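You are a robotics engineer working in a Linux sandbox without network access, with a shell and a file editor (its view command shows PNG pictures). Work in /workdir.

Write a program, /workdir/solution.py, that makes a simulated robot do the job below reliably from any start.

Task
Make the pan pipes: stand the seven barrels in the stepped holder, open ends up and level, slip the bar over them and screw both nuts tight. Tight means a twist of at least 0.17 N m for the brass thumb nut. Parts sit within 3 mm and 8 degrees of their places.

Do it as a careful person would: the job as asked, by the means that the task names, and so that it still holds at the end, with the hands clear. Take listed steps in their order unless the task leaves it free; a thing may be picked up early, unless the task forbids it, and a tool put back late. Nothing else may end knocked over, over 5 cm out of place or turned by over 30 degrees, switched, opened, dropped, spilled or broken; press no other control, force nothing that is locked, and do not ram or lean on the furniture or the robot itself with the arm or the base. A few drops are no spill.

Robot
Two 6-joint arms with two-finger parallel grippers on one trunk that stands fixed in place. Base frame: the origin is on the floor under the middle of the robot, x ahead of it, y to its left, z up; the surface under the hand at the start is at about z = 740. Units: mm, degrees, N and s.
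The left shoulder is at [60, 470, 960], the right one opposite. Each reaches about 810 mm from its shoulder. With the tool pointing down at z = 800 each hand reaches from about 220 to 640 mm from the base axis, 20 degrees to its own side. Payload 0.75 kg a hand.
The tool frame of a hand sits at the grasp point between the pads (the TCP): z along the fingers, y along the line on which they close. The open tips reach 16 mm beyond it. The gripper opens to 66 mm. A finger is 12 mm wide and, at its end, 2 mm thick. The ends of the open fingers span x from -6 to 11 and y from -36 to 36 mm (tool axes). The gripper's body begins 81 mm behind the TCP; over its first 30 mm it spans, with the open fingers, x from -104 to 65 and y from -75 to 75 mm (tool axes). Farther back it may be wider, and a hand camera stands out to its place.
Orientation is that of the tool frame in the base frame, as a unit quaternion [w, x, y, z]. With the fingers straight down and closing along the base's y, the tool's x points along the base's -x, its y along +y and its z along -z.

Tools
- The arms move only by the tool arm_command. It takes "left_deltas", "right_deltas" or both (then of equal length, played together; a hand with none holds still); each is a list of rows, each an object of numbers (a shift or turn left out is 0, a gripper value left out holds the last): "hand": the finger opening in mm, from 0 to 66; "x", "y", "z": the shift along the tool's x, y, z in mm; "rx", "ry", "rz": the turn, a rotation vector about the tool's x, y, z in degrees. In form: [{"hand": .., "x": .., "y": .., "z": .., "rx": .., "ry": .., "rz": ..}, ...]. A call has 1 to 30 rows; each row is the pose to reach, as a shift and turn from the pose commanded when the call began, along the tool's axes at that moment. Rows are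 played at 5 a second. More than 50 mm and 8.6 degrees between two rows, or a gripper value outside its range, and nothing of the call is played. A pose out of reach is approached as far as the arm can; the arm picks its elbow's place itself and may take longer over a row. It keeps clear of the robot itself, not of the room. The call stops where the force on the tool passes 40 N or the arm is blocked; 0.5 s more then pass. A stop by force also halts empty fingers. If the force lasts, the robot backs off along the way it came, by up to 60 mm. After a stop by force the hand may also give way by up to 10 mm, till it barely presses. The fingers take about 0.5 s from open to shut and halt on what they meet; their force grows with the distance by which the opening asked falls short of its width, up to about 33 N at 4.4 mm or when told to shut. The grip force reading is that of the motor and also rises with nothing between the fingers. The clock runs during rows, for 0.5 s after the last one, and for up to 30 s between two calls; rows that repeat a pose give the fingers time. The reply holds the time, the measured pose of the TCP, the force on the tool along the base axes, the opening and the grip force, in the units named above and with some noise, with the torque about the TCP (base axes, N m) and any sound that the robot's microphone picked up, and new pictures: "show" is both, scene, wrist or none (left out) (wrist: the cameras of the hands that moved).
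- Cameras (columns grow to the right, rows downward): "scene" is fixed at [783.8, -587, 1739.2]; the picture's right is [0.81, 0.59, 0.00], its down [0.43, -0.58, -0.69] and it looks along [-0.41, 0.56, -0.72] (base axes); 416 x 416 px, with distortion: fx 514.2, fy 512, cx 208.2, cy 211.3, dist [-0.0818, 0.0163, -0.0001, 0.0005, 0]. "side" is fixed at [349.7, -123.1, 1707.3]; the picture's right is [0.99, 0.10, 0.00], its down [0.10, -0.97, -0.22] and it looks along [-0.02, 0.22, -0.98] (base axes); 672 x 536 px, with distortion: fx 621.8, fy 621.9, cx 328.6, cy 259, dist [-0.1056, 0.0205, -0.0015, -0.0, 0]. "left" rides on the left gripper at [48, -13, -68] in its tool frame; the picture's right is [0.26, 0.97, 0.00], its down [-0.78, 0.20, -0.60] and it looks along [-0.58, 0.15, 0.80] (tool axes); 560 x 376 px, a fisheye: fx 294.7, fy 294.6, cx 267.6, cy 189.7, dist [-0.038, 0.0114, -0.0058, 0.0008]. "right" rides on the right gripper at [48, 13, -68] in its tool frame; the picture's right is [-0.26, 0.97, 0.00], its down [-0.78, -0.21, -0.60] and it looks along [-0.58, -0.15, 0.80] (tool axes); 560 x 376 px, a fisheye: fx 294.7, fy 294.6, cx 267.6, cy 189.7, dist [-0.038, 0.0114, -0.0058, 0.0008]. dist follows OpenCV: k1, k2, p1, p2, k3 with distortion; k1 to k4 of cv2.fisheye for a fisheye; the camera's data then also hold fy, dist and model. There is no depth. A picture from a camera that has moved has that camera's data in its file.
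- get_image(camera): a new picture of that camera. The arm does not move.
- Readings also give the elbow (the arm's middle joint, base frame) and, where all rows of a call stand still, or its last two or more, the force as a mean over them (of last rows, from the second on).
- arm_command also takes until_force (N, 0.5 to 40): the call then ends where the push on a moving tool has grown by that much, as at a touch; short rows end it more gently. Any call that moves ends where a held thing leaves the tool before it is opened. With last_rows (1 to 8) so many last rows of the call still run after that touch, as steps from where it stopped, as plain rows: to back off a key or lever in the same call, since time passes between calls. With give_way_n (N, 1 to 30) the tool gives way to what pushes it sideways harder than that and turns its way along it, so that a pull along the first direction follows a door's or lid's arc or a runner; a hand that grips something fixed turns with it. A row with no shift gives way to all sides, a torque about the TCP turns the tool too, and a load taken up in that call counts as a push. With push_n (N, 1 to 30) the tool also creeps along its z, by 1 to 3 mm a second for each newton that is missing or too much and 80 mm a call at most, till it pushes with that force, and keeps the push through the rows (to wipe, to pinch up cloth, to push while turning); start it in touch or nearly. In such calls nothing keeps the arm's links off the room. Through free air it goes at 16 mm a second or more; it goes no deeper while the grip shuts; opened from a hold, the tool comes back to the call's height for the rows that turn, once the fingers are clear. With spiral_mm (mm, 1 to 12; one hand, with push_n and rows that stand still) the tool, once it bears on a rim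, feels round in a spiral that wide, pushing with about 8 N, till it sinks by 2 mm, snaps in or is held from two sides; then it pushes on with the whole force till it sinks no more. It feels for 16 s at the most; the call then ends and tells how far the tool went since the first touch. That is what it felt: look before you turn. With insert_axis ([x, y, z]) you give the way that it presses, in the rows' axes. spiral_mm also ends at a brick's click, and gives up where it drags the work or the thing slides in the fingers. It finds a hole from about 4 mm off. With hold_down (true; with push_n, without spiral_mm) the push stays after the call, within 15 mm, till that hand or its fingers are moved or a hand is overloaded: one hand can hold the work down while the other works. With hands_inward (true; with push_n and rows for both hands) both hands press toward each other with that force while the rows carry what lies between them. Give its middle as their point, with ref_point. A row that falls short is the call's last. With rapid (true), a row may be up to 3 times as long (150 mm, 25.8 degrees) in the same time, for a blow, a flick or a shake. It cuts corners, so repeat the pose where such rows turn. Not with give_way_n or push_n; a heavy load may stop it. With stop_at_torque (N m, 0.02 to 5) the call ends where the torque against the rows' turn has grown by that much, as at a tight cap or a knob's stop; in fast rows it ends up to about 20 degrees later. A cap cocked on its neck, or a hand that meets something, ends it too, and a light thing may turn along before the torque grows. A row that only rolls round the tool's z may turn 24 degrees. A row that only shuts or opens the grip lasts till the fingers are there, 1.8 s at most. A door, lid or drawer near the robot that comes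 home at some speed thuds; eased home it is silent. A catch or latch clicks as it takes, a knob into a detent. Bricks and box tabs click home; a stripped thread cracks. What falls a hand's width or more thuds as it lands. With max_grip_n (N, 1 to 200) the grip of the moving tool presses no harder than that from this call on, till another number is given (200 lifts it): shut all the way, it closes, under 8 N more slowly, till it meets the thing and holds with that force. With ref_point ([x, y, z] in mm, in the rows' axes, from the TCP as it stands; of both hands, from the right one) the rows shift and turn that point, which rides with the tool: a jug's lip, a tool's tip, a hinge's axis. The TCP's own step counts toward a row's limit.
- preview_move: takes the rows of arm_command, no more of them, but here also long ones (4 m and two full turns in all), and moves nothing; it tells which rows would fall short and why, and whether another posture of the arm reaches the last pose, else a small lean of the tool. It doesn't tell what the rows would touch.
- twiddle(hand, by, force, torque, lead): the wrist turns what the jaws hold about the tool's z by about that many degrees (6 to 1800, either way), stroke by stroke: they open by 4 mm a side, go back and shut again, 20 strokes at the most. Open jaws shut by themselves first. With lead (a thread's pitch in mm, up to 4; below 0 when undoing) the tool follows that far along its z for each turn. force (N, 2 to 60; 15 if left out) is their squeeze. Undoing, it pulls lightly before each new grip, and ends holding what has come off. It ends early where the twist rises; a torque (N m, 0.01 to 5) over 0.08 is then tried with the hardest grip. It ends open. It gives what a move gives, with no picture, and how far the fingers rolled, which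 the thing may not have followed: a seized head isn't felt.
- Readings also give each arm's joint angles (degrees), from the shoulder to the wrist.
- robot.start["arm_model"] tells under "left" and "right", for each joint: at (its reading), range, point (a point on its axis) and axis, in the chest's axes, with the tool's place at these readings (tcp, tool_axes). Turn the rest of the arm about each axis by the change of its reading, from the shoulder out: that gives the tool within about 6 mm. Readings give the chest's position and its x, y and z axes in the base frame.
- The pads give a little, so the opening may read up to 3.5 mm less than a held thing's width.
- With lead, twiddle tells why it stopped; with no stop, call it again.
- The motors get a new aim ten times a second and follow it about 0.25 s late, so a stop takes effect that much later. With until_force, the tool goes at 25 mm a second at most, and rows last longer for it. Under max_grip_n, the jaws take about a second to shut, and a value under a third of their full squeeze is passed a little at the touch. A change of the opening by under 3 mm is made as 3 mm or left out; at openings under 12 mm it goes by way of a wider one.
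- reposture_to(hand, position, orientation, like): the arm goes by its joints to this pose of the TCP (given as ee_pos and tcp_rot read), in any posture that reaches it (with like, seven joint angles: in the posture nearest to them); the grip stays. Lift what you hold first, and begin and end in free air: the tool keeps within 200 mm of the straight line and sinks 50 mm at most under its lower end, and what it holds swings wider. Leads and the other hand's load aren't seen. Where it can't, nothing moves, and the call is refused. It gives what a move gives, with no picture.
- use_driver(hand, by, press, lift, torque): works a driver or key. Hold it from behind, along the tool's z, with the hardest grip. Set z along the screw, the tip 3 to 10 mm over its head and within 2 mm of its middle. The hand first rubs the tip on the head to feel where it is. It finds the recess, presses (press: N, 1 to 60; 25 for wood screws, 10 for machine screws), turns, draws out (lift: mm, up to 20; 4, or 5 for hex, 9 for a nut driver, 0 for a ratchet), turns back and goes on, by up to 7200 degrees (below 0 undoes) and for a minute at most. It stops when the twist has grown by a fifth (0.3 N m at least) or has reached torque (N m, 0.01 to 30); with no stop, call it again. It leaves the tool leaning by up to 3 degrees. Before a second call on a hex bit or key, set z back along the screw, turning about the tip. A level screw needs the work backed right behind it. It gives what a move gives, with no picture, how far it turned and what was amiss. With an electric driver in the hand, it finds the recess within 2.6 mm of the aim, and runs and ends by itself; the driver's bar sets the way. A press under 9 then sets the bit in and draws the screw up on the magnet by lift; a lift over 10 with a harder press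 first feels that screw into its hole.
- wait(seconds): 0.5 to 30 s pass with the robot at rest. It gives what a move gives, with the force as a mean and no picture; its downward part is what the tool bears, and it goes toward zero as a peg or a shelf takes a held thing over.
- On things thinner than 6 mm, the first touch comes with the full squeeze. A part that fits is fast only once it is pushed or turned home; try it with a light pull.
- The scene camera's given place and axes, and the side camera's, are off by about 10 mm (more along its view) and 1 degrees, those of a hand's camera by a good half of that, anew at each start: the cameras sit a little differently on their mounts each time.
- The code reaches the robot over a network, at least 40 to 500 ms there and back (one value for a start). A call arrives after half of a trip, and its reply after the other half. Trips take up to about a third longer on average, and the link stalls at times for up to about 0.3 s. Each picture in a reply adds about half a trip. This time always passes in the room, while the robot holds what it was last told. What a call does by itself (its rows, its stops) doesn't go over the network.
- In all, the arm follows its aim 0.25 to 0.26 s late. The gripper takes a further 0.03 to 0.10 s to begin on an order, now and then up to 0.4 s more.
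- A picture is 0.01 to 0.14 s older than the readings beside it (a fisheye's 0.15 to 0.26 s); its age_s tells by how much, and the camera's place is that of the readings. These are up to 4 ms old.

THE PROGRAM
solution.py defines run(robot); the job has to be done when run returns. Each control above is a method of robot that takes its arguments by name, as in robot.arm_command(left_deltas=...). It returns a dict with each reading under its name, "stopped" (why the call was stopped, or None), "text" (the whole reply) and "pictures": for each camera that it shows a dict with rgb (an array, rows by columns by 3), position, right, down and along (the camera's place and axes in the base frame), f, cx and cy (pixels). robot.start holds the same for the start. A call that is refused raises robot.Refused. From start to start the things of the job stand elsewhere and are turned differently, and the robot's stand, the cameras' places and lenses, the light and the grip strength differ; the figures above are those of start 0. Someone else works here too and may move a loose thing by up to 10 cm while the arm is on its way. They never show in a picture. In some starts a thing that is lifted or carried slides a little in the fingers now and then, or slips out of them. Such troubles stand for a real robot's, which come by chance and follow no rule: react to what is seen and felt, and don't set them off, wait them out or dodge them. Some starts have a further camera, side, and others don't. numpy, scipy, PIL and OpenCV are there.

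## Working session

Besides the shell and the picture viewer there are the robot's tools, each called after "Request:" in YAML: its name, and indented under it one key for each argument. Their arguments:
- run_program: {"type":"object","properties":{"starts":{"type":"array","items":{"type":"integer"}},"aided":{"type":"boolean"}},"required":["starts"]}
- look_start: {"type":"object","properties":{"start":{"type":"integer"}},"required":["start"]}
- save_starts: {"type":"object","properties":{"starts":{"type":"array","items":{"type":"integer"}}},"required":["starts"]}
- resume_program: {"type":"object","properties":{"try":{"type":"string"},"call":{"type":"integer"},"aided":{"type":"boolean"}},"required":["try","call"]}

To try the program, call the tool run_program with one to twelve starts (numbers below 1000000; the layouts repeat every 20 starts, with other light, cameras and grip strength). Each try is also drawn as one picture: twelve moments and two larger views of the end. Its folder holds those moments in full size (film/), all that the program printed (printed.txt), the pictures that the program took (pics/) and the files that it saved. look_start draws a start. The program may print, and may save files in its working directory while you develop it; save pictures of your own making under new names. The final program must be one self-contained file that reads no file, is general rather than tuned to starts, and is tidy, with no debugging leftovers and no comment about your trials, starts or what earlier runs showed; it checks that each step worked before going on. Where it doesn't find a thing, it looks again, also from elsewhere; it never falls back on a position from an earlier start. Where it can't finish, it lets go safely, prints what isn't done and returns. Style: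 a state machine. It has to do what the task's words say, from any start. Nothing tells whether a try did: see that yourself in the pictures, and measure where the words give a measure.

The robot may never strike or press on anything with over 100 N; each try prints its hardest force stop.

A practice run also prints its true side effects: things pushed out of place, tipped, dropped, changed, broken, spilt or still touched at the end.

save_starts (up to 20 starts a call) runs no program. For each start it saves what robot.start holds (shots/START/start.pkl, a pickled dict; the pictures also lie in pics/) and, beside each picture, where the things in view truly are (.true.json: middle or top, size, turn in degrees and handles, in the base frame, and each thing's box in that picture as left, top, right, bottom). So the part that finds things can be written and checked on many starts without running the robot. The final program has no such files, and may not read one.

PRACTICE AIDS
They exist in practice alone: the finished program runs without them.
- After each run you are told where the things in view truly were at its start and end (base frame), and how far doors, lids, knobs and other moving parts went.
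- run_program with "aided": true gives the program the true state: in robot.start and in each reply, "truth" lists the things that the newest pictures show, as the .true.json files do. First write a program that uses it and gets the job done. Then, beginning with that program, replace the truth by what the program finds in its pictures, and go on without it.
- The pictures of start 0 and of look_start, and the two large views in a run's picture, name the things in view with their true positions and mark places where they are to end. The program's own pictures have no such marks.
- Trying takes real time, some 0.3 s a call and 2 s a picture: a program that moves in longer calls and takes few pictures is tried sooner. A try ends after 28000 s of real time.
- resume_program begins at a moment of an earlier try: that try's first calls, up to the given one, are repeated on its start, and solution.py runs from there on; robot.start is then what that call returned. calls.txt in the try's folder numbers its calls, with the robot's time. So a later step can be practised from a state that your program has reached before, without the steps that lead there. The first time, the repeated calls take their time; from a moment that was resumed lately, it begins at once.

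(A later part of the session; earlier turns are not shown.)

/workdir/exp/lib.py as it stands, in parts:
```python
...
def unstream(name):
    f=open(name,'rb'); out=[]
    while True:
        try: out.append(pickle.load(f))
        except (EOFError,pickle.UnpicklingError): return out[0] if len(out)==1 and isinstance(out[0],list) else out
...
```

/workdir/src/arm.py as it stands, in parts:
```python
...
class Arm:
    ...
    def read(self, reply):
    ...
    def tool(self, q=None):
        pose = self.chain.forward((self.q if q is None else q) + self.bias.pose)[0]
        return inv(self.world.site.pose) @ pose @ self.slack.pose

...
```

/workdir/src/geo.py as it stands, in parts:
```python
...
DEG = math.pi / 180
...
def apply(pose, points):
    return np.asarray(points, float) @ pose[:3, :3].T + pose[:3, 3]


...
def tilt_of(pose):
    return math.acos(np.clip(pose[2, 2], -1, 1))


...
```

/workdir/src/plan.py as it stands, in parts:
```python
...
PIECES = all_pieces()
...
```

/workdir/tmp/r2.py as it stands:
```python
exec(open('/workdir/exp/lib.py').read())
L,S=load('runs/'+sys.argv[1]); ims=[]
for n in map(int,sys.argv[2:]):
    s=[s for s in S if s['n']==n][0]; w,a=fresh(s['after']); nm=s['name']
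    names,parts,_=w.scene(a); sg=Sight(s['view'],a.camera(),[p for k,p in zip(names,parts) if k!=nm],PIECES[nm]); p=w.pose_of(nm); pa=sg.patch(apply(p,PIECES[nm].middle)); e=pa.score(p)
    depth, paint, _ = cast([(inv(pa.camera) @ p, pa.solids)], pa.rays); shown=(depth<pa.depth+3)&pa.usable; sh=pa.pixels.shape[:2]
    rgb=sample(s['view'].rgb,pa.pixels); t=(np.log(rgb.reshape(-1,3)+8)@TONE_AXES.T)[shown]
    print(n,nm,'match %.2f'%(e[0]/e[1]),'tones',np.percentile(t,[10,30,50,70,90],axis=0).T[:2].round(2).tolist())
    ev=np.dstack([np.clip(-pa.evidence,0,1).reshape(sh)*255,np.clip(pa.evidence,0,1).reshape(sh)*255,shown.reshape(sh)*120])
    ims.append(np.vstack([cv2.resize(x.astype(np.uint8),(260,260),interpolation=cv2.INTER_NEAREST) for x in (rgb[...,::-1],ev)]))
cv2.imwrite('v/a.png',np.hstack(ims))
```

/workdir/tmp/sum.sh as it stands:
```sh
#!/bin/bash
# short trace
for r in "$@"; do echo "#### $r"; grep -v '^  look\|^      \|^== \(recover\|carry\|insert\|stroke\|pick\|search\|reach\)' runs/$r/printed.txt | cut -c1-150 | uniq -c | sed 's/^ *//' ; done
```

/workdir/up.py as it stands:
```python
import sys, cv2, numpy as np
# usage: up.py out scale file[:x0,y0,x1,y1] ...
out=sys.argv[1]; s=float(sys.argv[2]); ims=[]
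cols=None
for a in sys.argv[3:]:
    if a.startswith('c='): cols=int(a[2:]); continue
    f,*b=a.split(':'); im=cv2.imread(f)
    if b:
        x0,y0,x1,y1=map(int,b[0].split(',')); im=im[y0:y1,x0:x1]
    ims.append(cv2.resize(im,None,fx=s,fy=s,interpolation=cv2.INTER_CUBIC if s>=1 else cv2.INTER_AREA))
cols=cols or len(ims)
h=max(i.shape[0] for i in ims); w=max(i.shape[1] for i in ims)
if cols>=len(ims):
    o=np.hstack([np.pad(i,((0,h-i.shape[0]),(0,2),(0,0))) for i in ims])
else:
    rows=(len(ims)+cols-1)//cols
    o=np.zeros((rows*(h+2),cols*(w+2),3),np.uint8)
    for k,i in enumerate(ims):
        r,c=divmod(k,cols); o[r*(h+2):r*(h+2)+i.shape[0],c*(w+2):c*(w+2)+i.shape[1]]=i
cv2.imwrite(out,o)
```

```bash
cd /workdir; sed -i 's/grep -v /grep -v "^\\.\\.\\." runs\/$r\/printed.txt | grep -v /; s/ runs\/$r\/printed.txt | cut/ | cut/' tmp/sum.sh; cat tmp/sum.sh; tmp/sum.sh 026_start9 026_start10 026_start11 026_start17; tmp/sum.sh 026_start1 026_start2 | cut -c1-110 | head -120
```

```text
#!/bin/bash
# short trace
for r in "$@"; do echo "#### $r"; grep -v "^\.\.\." runs/$r/printed.txt | grep -v '^  look\|^      \|^== \(recover\|carry\|insert\|stroke\|pick\|search\|reach\)' | cut -c1-150 | uniq -c | sed 's/^ *//' ; done
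#### 026_start9
1 == wake None call 0 t 0 real 0
1 == survey None call 2 t 9 real 5
1 == inspect bar call 187 t 469 real 388
1 left nut: it did not go in
1    !stopped 361 stopped in row 7 (left hand): the torque grew by the amount asked; the commanded pose is now the measured one
1 right nut: it did not go in
1    !stopped 563 stopped in row 29 (left hand): the held thing left the tool; the commanded pose is now the measured one
1 right nut: stopped in row 29 (left hand): the held thing left the tool; the commanded pose is now the measured one
1    !stopped 605 stopped in row 13 (left hand): the torque grew by the amount asked; the commanded pose is now the measured one
1 == leave right nut call 608 t 1759 real 1720
1 The pan pipes are made.
1 END t 1765.3 calls 609 real 1724
#### 026_start10
1 == wake None call 0 t 0 real 0
1 == survey None call 2 t 10 real 6
1 pink: the fingers did not get round it
1 == inspect bar call 203 t 476 real 391
1    !stopped 355 stopped in row 23 (left hand): the torque grew by the amount asked; the commanded pose is now the measured one
1    !stopped 487 stopped in row 24 (left hand): the torque grew by the amount asked; the commanded pose is now the measured one
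1 == leave right nut call 490 t 1464 real 1417
1 The pan pipes are made.
1 END t 1471.7 calls 492 real 1422
#### 026_start11
1 == wake None call 0 t 0 real 0
1 == survey None call 2 t 9 real 6
1 == inspect bar call 189 t 520 real 420
1 left nut: it did not go in
1    !stopped 352 stopped in row 21 (left hand): the torque grew by the amount asked; the commanded pose is now the measured one
1 right nut: it would not line up
1    !stopped 430 stopped in row 4 (left hand): the torque grew by the amount asked; the commanded pose is now the measured one
2 right nut: the fingers did not get round it
1    !stopped 645 stopped in row 24 (left hand): the torque grew by the amount asked; the commanded pose is now the measured one
1 == leave right nut call 648 t 1987 real 1872
1 The pan pipes are made.
1 END t 1995.3 calls 650 real 1879
#### 026_start17
1 == wake None call 0 t 0 real 0
1 == survey None call 2 t 9 real 5
1 yellow: it did not go in
1 == inspect bar call 208 t 521 real 434
1 == lay left nut call 263 t 690 real 574
1 == lay left nut call 287 t 784 real 652
1 left nut: it did not go in
1    !stopped 417 stopped in row 23 (left hand): the torque grew by the amount asked; the commanded pose is now the measured one
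1    !stopped 544 stopped in row 19 (right hand): the torque grew by the amount asked; the commanded pose is now the measured one
1 == leave right nut call 547 t 1754 real 1671
1 The pan pipes are made.
1 END t 1760.1 calls 548 real 1675
#### 026_start1
1 == wake None call 0 t 0 real 0
1 == survey None call 2 t 9 real 6
1 yellow: it did not go in
1 yellow: it would not line up
2 yellow: it did not go in
1 yellow: it would not line up
1 yellow: it did not go in
1 yellow: it would not line up
3 yellow: it did not go in
1 yellow: it would not line up
1 yellow: it did not go in
1 yellow: it would not line up
1 yellow: the fingers missed it
1 yellow: it slid in the fingers
1 yellow: it did not go in
4 yellow: it would not line up
1 yellow: it did not go in
1 yellow: it would not line up
4 yellow: it did not go in
3 yellow: it would not line up
3 yellow: it slid in the fingers
2 yellow: it would not line up
1 yellow: it did not go in
1 yellow: it would not line up
1 yellow: it slid in the fingers
2 yellow: it would not line up
1 == give_up yellow call 692 t 1412 real 1434
1 == leave yellow call 701 t 1437 real 1459
1 Not done: yellow, green, blue, purple, pink, bar, left nut, right nut
1 END t 1446.4 calls 703 real 1466
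#### 026_start2
1 == wake None call 0 t 0 real 0
1 == survey None call 2 t 10 real 6
1 orange: it did not go in
1 yellow: it did not go in
1 pink: the fingers did not get round it
1 == inspect bar call 254 t 605 real 490
1 left nut: it did not go in
1 left nut: it would not line up
1 left nut: it slid in the fingers
20 left nut: it would not line up
1 left nut: it slid in the fingers
16 left nut: no grip takes it there
1 == give_up left nut call 541 t 1147 real 1295
1    !stopped 543 stopped in row 10 (left hand): the arm was blocked (hand on something outside); the commande
1 left nut: stopped in row 10 (left hand): the arm was blocked (hand on something outside); the commanded pose
1 == give_up left nut call 543 t 1181 real 1345
1 == leave left nut call 551 t 1205 real 1380
1 Not done: left nut, right nut
1 END t 1216.7 calls 554 real 1388
```

```bash
cd /workdir; head -60 runs/026_start1/printed.txt | cut -c1-250
```

```text
== wake None call 0 t 0 real 0
  look 0 l th-1 az-0 d [0. 0. 0.] [0. 0. 0.] fingers:108/1.00  
  look 0 r th-1 az0 d [0. 0. 0.] [0. 0. 0.] fingers:108/0.84  
== survey None call 2 t 9 real 6
  look 4 r th-5 az65 d [ 3.2 20.7 -2.3] [-4.   0.9 -1.8] board:288/0.93 fingers:100/0.78 holder:161/0.89 pink:23/0.70  
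  look 5 r th15 az150 d [-2.3 -3.7 -0.5] [ 0.3 -0.4  0. ] board:242/0.66 fingers:95/0.74 holder:56/0.84  
  look 7 r th16 az-45 d [ 0.1 -0.3 -0.1] [-0.1 -0.1 -0.1] board:202/0.95 fingers:106/0.97 holder:193/0.95  
  look 10 l th4 az-46 d [-2.1 -7.2 -6.5] [ 1.2 -0.6  1. ] blue:3/0.67 board:355/0.92 fingers:96/0.89 holder:114/0.87  
  look 12 l th16 az90 d [ 1.2 -1.2  1. ] [ 0.2 -0.2  0.1] bar:79/0.61 board:252/0.92 fingers:78/0.97 holder:128/0.98  
  look 14 l th15 az-165 d [-0.5  0.3  0.8] [-0.2 -0.2 -0.2] board:367/0.77 fingers:98/0.79 green:6/0.00 holder:203/0.96 pink:6/0.67 purple:38/0.68  
== pick red call 14 t 69 real 53
  look 17 l th0 az0 d [-0.1  0.4 -0. ] [-0.1 -0.   0.2] board:291/0.91 fingers:100/1.00 holder:121/0.93 red:85/0.79  | est-true [-0.4 -0.2  0. ] tilt 1/0
      recheck red gain 0.015 match 0.48 d [0.5 0.5 0. ] 4.1deg [ 60.2 159.8  11. ] z[-0.6  0.  57.3]
      descend 21 1.2 (-1.1 0.3 20) (-0.2 -0.2 11|1) (0.7 -0.6 5|1) (-1.0 0.6 -1|-0)
== carry red call 23 t 90 real 67
  look 27 l th-1 az165 d [ 0.2  0.3 -0.1] [ 0.1 -0.   0. ] bar:95/0.67 board:359/0.81 fingers:61/0.82 holder:308/0.92 red:95/0.87  | est-true [ 0.7  0.1 -0.2] tilt 1/1
      recheck red gain 0.002 match 0.76 d [ 0.  -0.  -0.5] 0.0deg hand [-1.3  0.1 92.9] -0.2
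== insert red call 28 t 108 real 81
      descend 30 0.5 (-2.0 0.3 12) (-1.8 0.9 2|2) (-0.5 -0.2 -1|3)
  look 31 l th1 az165 d [ 0.3 -0.1 -0.2] [-0. -0.  0.] board:349/0.85 fingers:61/0.89 holder:341/0.92 red:85/0.85  | est-true [ 0.6 -0.7  0.1] tilt 0/1
      recheck red gain 0.003 match 0.84 d [ 0.5 -0.1 -0. ] 0.5deg hand [-1.3  0.1 92.9] -0.6
      descend 34 0.3 (0.7 -0.5 -1) (-1.4 1.7 -2|-1) (-0.7 0.8 -2|1) (0.1 0.3 -3|2)
      descend 39 0.7 (0.1 0.3 26) (1.0 -0.5 20|0) (1.0 0.2 13|1) (1.0 0.0 8|-0) (0.7 0.3 2|1) (0.6 0.1 0|0)
  look 40 l th1 az165 d [0.3 0.1 0. ] [-0.   0.  -0.1] board:327/0.85 fingers:63/0.83 holder:345/0.95 red:52/0.88  | est-true [ 1.5 -0.4 -0.3] tilt 0/1
      recheck red gain 0.014 match 0.71 d [ 1.  -0.3  1. ] 2.1deg hand [-1.2  0.1 93. ] -1.2
  look 42 l th1 az165 d [-0.4  0.  -0.6] [ 0.1  0.  -0. ] board:372/0.85 fingers:98/0.76 holder:305/0.92 red:37/0.89  | est-true [ 1.  -0.3 -0.5] tilt 0/0
      recheck red gain 0.008 match 0.64 d [0. 0. 3.] 0.0deg [44.7 50.6 18.5] z[ 0.3  0.1 57.3]
== pick orange call 42 t 128 real 100
  look 46 r th-30 az-30 d [-0.4  0.6 -0.5] [ 0.1 -0.2  0. ] bar:45/0.60 board:194/0.87 fingers:106/0.92 holder:34/0.97 orange:81/0.73  | est-true [ 0.7  0.7 -0. ] tilt 0/0
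      recheck orange gain 0.089 match 0.03 d [-1. -1.  0.] 0.0deg [   0.7 -189.4   11. ] z[-0.   0.  57.3]
      descend 49 0.7 (-0.6 0.1 17) (-1.5 -0.8 7|2) (-0.6 0.2 -1|2)
== carry orange call 51 t 156 real 119
  look 54 r th-30 az-105 d [ 1.  -0.8  0.1] [ 0.   0.  -0.1] blue:32/0.69 board:202/0.92 fingers:95/0.66 holder:50/0.88 orange:50/0.72  | est-true [-0.1 -0.4  0.2] tilt 0/0
      recheck orange gain 0.074 match 0.77 d [ 0.4  1.6 -0.8] 4.6deg hand [-2.8 -0.  80.7] 29.8
== insert orange call 55 t 170 real 131
      descend 59 0.8 (-0.3 -2.6 12) (-0.3 -1.6 3|2) (-1.6 -1.2 -2|-0) (-0.9 -0.6 -4|0) (-0.7 -0.4 -4|1)
  look 60 r th-29 az-105 d [-0.1  0.  -0.1] [-0.  0.  0.] blue:38/0.68 board:191/0.92 fingers:94/0.65 holder:115/0.93 orange:49/0.61  | est-true [ 0.7 -0.1  0.1] tilt 1/1
      recheck orange gain 0.065 match 0.76 d [ 0.2  0.9 -1.8] 3.5deg hand [-2.8 -0.1 80.6] 29.6
      descend 64 0.9 (-0.9 0.0 -4) (-1.0 0.1 -4|2) (-0.8 0.2 -4|1) (-0.9 0.2 -5|2) (-0.9 0.2 -5|0)
      descend 70 1.1 (-0.9 0.2 25) (0.1 1.1 18|2) (-0.1 1.2 15|2) (-0.7 0.5 7|0) (0.0 1.6 2|1) (-0.8 0.8 2|-2) (-1.0 0.4 -0|2)
  look 71 r th-28 az-105 d [ 0.2 -0.   0. ] [ 0.1 -0.  -0. ] board:170/0.94 fingers:94/0.53 holder:106/0.85 orange:49/0.55  | est-true [ 0.3 -0.1  0.3] tilt 2/2
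      recheck orange gain 0.068 match 0.81 d [ 0.3  1.4 -2.6] 4.6deg hand [-2.8 -0.  80.6] 29.4
  look 73 r th-28 az-106 d [ 0.2  0.1 -0.3] [-0.   0.1  0. ] bar:70/0.67 blue:34/0.65 board:197/0.92 fingers:98/0.58 holder:153/0.84 orange:54/0.81  | est-true [ 0.7 -0.4 -0.2] tilt 0/0
      recheck orange gain 0.000 match 0.70 d [0. 0. 0.] 0.0deg [44.9 33.6 30.8] z[-0.2  0.  57.3]
== pick yellow call 73 t 194 real 159
  look 75 r th-30 az-90 d [-0.9  0.5 -0.2] [-0.1 -0.3  0.1] board:294/0.92 fingers:107/0.85 holder:36/0.53 yellow:74/0.70  | est-true [ 0.2 -0.2  0.6] tilt 0/0
      recheck yellow gain 0.015 match 0.92 d [0.5 0.  0. ] 0.0deg [  60.2 -160.1   10.9] z[-0.  -0.1 57.3]
      descend 80 1.0 (0.5 -0.9 22) (2.6 -0.8 15|1) (-0.4 2.6 10|2) (0.2 -2.1 -2|2) (-0.6 0.7 -2|1)
== carry yellow call 82 t 217 real 175
  look 85 r th-30 az-105 d [ 0.4 -0.7  0.2] [ 0.1  0.1 -0.1] board:195/0.93 fingers:91/0.71 holder:63/0.70 yellow:45/0.84  | est-true [ 0.4 -2.  -0.2] tilt 2/0
      recheck yellow gain 0.134 match 0.84 d [ 0.7  2.7 -1.8] 6.5deg hand [-3.9 -0.  69.2] 32.3
  look 85 r th-30 az-105 d [ 0. -0. -0.] [-0.  0. -0.] board:196/0.93 fingers:92/0.67 holder:66/0.67 yellow:64/0.72  | est-true [ 1.7  3.1 -1.1] tilt 5/0
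== insert yellow call 86 t 229 real 186
      descend 88 0.9 (-0.0 -0.4 14) (1.1 0.7 5|1) (0.8 0.2 1|2)
  look 89 r th-25 az-105 d [-0.2 -0.3 -0. ] [-0.  0. -0.] blue:33/0.67 board:152/0.95 fingers:91/0.53 holder:149/0.87 yellow:62/0.79  | est-true [ 0.9  4.2 -1.2] tilt 0/6
      recheck yellow gain 0.000 match 0.84 d [0. 0. 0.] 0.0deg hand [-1.4  0.1 70.3] 25.0
      descend 93 0.5 (0.8 0.9 1) (-1.0 -1.0 1|-2) (-0.1 -0.0 2|-0) (-0.3 -0.1 2|-1) (0.3 0.4 1|3)
      descend 96 inf (0.3 0.4 30) (1.1 1.9 30|4) (1.7 3.4 30|6) (1.7 3.6 30|6)
  look 97 r th-26 az-105 d [-0.  -0.   0.1] [-0. -0.  0.] blue:33/0.67 board:165/0.95 fingers:92/0.54 holder:160/0.89 yellow:51/0.88  | est-true [ 1.2  4.3 -1.8] tilt 1/6
      recheck yellow gain 0.000 match 0.85 d [0. 0. 0.] 0.0deg hand [-1.   0.1 70.8] 25.0
```

```bash
cd /workdir; python3 tmp/r2.py 026_start1 54 60 85 89; cp v/a.png v/b.png; python3 up.py v/a.png 1 runs/026_start1/o0054_right.jpg runs/026_start1/o0089_right.jpg c=1
```

```text
54 orange match 0.68 tones [[0.11, 0.17, 0.2, 0.24, 0.31], [0.3, 0.45, 0.54, 0.62, 0.87]]
60 orange match 0.67 tones [[0.1, 0.18, 0.22, 0.24, 0.29], [0.28, 0.49, 0.56, 0.61, 0.83]]
85 yellow match 0.65 tones [[-0.01, 0.01, 0.02, 0.03, 0.05], [0.26, 0.64, 0.81, 0.92, 1.33]]
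89 yellow match 0.84 tones [[0.01, 0.02, 0.03, 0.04, 0.05], [0.44, 0.69, 0.78, 0.92, 1.23]]
```

View /workdir/v/a.png

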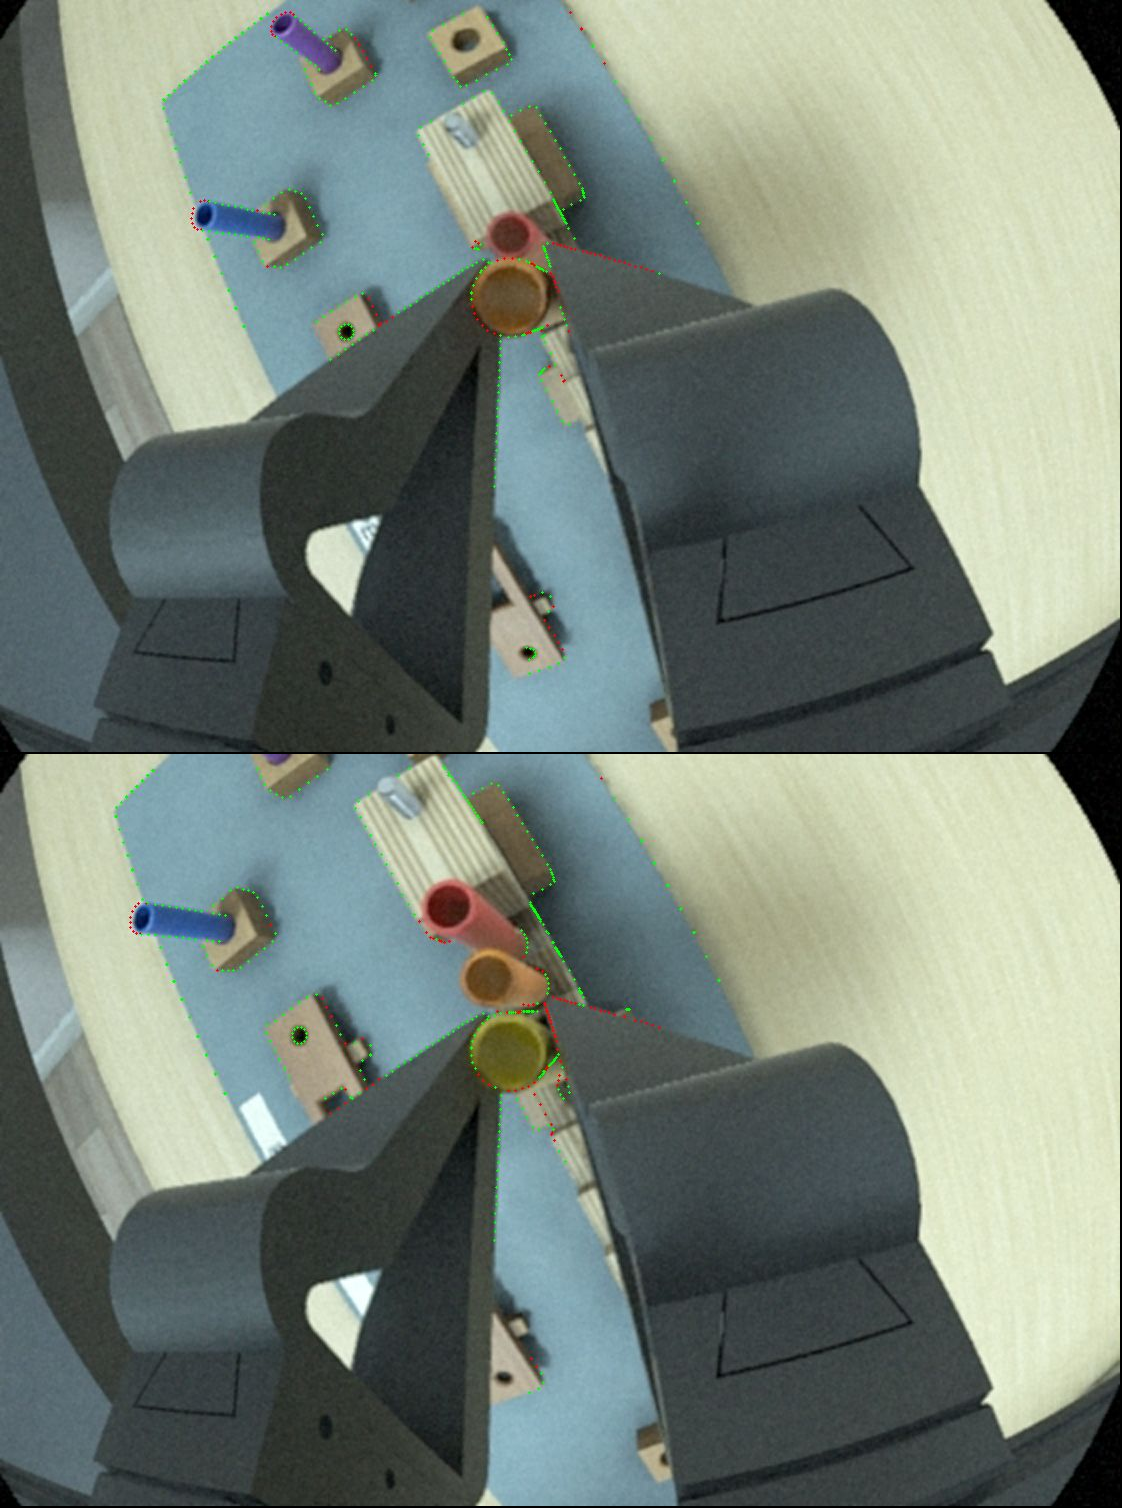

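View /workdir/v/b.png

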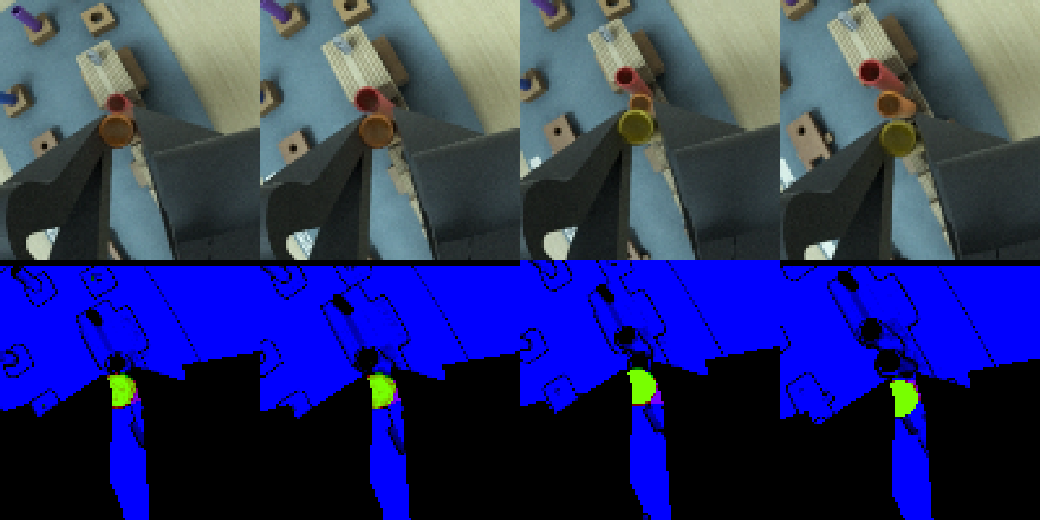

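```bash
cd /workdir; cat > tmp/k5.py <<'E'
exec(open('/workdir/exp/lib.py').read())
# true in-hand drift at every look with a held part
for run in sys.argv[1:]:
    L=unstream(f'runs/{run}/log.pkl'); S=unstream(f'runs/{run}/snaps.pkl'); print('##',run)
    b=np.array([t for t in L[0][2]['truth'] if 'board' in t['name']][0]['centre'],float); b[2]=740; prev=None
    for s in S:
        nm=s['name']
        if not nm: continue
        w0,a0=pickle.loads(s['before'])
        if w0.parts[nm].arm is None: prev=None; continue
        w,a=pickle.loads(s['after']); key='nut' if 'nut' in nm else 'brown bar' if nm=='bar' else nm+' felt'
        c=apply(a.tool()@w0.parts[nm].pose,PIECES[nm].middle); ts=[t for t in L[s['n']][2].get('truth') or [] if key in t['name']]
        if not ts: continue
        t=min(ts,key=lambda t:np.linalg.norm(np.array(t['centre'])-b-c)); d=np.array(t['centre'])-b-c
        if prev!=nm and (np.linalg.norm(d)>1.6 or abs(t['tilt']-tilt_of(a.tool()@w0.parts[nm].pose)/DEG)>2.5): print('  ',s['n'],nm,'true-prior',d.round(1),'tool',(a.tool()[:3,:3].T@d).round(1),'tilt',t['tilt'],round(tilt_of(a.tool()@w0.parts[nm].pose)/DEG))
        prev=nm
    del L,S
E
python3 tmp/k5.py 025_start{0,2,3,4} 026_start{1,2,9,10,11,17}
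```

```text
## 025_start0
   24 red true-prior [ 1.2  1.3 -0.1] tool [-1.7  0.5  0.1] tilt 0 0
   181 purple true-prior [-0.2 -1.5  0.7] tool [-1.6 -0.2 -0.4] tilt 1 0
## 025_start2
   77 yellow true-prior [-0.   2.2  0.5] tool [ 1.9 -0.6  1. ] tilt 1 1
   248 left nut true-prior [-1.8  0.1 -1.1] tool [-1.8 -0.1  1. ] tilt 1 0
   514 right nut true-prior [-1.7  4.3  0.6] tool [-0.5 -4.6 -0.7] tilt 1 1
## 025_start3
   122 green true-prior [-0.4  1.2  1.4] tool [-1.2  0.4 -1.4] tilt 0 0
   499 right nut true-prior [ 0.1  5.9 -1.4] tool [3.2 5.2 0.4] tilt 1 0
## 025_start4
   172 blue true-prior [-0.4  1.6  0.9] tool [-1.6  0.4 -0.9] tilt 1 0
   222 purple true-prior [ 0.5 -0.   0.3] tool [-0.   0.5 -0.3] tilt 3 0
   514 right nut true-prior [-1.4  4.5 -0.1] tool [-2.7  3.5  1.6] tilt 1 0
   557 right nut true-prior [-1.   3.  -0.7] tool [-1.8 -2.7  0.6] tilt 1 0
## 026_start1
   329 yellow true-prior [-2.5 -0.2 -0.7] tool [ 0.7 -0.2 -2.5] tilt 3 1
## 026_start2
## 026_start9
   97 green true-prior [ 0.2 -1.9 -0.4] tool [-1.9  0.2  0.4] tilt 2 1
## 026_start10
   257 left nut true-prior [ 1.5  0.5 -0.1] tool [-1.5  0.5 -0.2] tilt 1 0
## 026_start11
   47 orange true-prior [ 0.1 -1.9  0.2] tool [-1.7  0.1  0.8] tilt 1 1
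## 026_start17
```

```bash
cd /workdir; grep -n "== carry left nut" runs/026_start2/printed.txt | head -2; awk '/== pick left nut/{f=1} f' runs/026_start2/printed.txt | head -48 | cut -c1-230
```

```text
208:== carry left nut call 304 t 747 real 602
221:== carry left nut call 315 t 769 real 626
== pick left nut call 290 t 710 real 575
  look 293 l th-0 az0 d [-0.1 -0.2 -0. ] [ 0.   0.  -0.1] board:251/0.91 fingers:138/1.00 left nut:89/1.00  | est-true [-0.6 -0.   1.1] tilt 1/0
      recheck left nut gain 0.006 match 0.89 d [0.5 0.  0. ] 0.0deg [-39.5 187.9  12.1] z[-0.8  0.1 57.3]
      descend 302 1.7 (-5.3 1.9 11) (-6.4 5.2 2|2) (3.5 -4.1 3|1) (0.7 -2.4 7|-4) (-3.0 3.9 -2|-3) (-1.9 0.7 -3|5) (-1.8 0.7 -3|8) (-1.6 0.6 -3|9) (-1.6 0.6 -3|10)
== carry left nut call 304 t 747 real 602
  look 306 l th-0 az90 d [ 0.  -0.3 -0.3] [ 0.1 -0.   0. ] board:285/0.95 fingers:110/0.99 holder:3/0.00 left nut:108/0.75  | est-true [-0.2 -0.5 -0.4] tilt 0/1
      recheck left nut gain 0.006 match 0.89 d [-0. -0.  0.] 8.2deg hand [-1.5  0.   2.6] 0.7
== insert left nut call 307 t 758 real 613
      descend 310 0.1 (0.8 -1.4 17) (-1.0 0.5 9|-0) (-1.0 0.6 -1|-1) (-0.1 -0.1 -1|-0)
  look 311 l th-1 az90 d [0.4 0.1 0.1] [-0.  -0.1 -0. ] board:294/0.93 fingers:104/0.88 holder:4/0.00 left nut:104/0.77  | est-true [ 0.5 -1.3 -0.3] tilt 1/3
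      recheck left nut gain 0.003 match 0.86 d [ 0.  0. -0.] 4.1deg hand [-1.6  0.   2.7] 0.7
      descend 311 0.3 (0.3 0.1 -1) 
      descend 314 inf (0.3 0.1 9) (2.7 -1.2 7|8) (2.7 -1.6 6|10) (2.6 -1.7 6|10)
  look 315 l th-4 az90 d [-0.3 -0.   0.2] [-0.  0.  0.] bar:40/0.68 board:286/0.93 fingers:109/0.87 holder:7/0.14 left nut:103/0.52  | est-true [ 0.3 -0.9 -1. ] tilt 3/8
      recheck left nut gain 0.015 match 0.91 d [-0.   0.   0.5] 4.1deg hand [-1.7  0.1  1.8] 0.9
left nut: it did not go in
== recover left nut call 315 t 769 real 626
== carry left nut call 315 t 769 real 626
  look 317 l th-1 az60 d [0.2 0.  0.1] [-0.1 -0.   0. ] bar:58/0.38 board:165/0.96 fingers:107/0.97 holder:5/0.00 left nut:105/0.58 REFUTED {'bar'} | est-true [ 0.3 -0.4  0.5] tilt 1/11
      recheck left nut gain 0.001 match 0.89 d [0. 0. 0.] 4.1deg hand [-1.8  0.1  1.9] 1.2
== insert left nut call 318 t 776 real 637
      descend 321 inf (0.3 1.4 20) (1.4 1.1 20|7) (1.8 0.6 18|12) (1.4 0.7 18|12)
  look 322 l th-3 az60 d [-0.1  0.2  0.1] [ 0. -0.  0.] bar:52/0.12 board:162/0.96 fingers:108/0.97 holder:22/0.00 left nut:111/0.25 REFUTED {'left nut', 'holder', 'bar'} | est-true [ 0.4 -0.3 -1.9] tilt 2/10
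      recheck left nut gain 0.073 match 0.91 d [-0.   0.1  2. ] 0.0deg hand [-1.8  0.1  1.9] 1.2
      descend 325 inf (1.3 0.9 18) (1.5 0.8 18|14) (1.7 0.8 18|12) (1.6 0.8 18|16)
left nut: it would not line up
== recover left nut call 325 t 786 real 652
== carry left nut call 325 t 786 real 652
  look 327 l th-1 az45 d [ 0.2 -0.3 -0.3] [-0.1  0.  -0. ] bar:72/0.10 board:180/0.85 fingers:106/0.97 holder:25/0.32 left nut:111/0.46 REFUTED {'left nut', 'holder', 'bar'} | est-true [ 0.2 -0.5 -2.4] tilt 1/10
      recheck left nut gain 0.076 match 0.87 d [0.1 0.  4. ] 12.4deg hand [-1.8  0.1  1.9] 1.2
== insert left nut call 328 t 790 real 662
      descend 331 inf (0.5 0.2 17) (-0.6 0.1 17|7) (1.4 -0.2 17|14) (1.0 -0.1 17|16)
  look 332 l th-3 az45 d [-0.4  0.  -0.1] [0.1 0.1 0. ] bar:84/0.10 board:201/0.84 fingers:106/0.99 holder:22/0.18 left nut:111/0.39 REFUTED {'left nut', 'holder', 'bar'} | est-true [ 0.6 -0.2 -3.5] tilt 3/9
      recheck left nut gain 0.102 match 0.90 d [-0.1  0.1  4. ] 8.2deg hand [-1.8  0.1  1.9] 1.2
  look 332 l th-3 az45 d [ 0.  -0.  -0.1] [ 0.  0. -0.] bar:84/0.10 board:199/0.84 fingers:105/0.99 holder:22/0.23 left nut:120/0.58 REFUTED {'holder', 'bar'} | est-true [ 0.8 -0.3 -0.8] tilt 10/9
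left nut: it slid in the fingers
== recover left nut call 332 t 796 real 673
== carry left nut call 332 t 796 real 673
  look 334 l th-9 az60 d [0.3 0.3 0.3] [ 0.  -0.1 -0. ] bar:44/0.07 board:167/0.93 fingers:109/0.97 holder:6/0.00 left nut:116/0.68 REFUTED {'bar'} | est-true [ 0.9  0.1 -0.6] tilt 3/8
      recheck left nut gain 0.000 match 0.94 d [0. 0. 0.] 0.0deg hand [-3.   0.3  0. ] 11.1
== insert left nut call 335 t 803 real 684
      descend 339 inf (5.7 7.4 18) (4.0 6.5 16|2) (2.6 0.1 16|9) (1.8 0.4 16|11) (1.4 0.9 16|13)
  look 340 l th-12 az61 d [-0.4 -0.1 -0.2] [-0.  0.  0.] bar:44/0.34 board:218/0.94 fingers:108/0.96 holder:4/0.25 left nut:116/0.54 REFUTED {'bar'} | est-true [ 0.9 -0.3 -1.1] tilt 3/3
      recheck left nut gain 0.003 match 0.91 d [-0.  0. -0.] 2.1deg hand [-3.   0.2 -0.2] 11.3
      descend 343 inf (0.9 0.9 16) (1.1 0.6 16|15) (2.7 0.2 15|17) (3.9 0.2 16|20)
left nut: it would not line up
== recover left nut call 343 t 815 real 704
== carry left nut call 343 t 815 real 704
```

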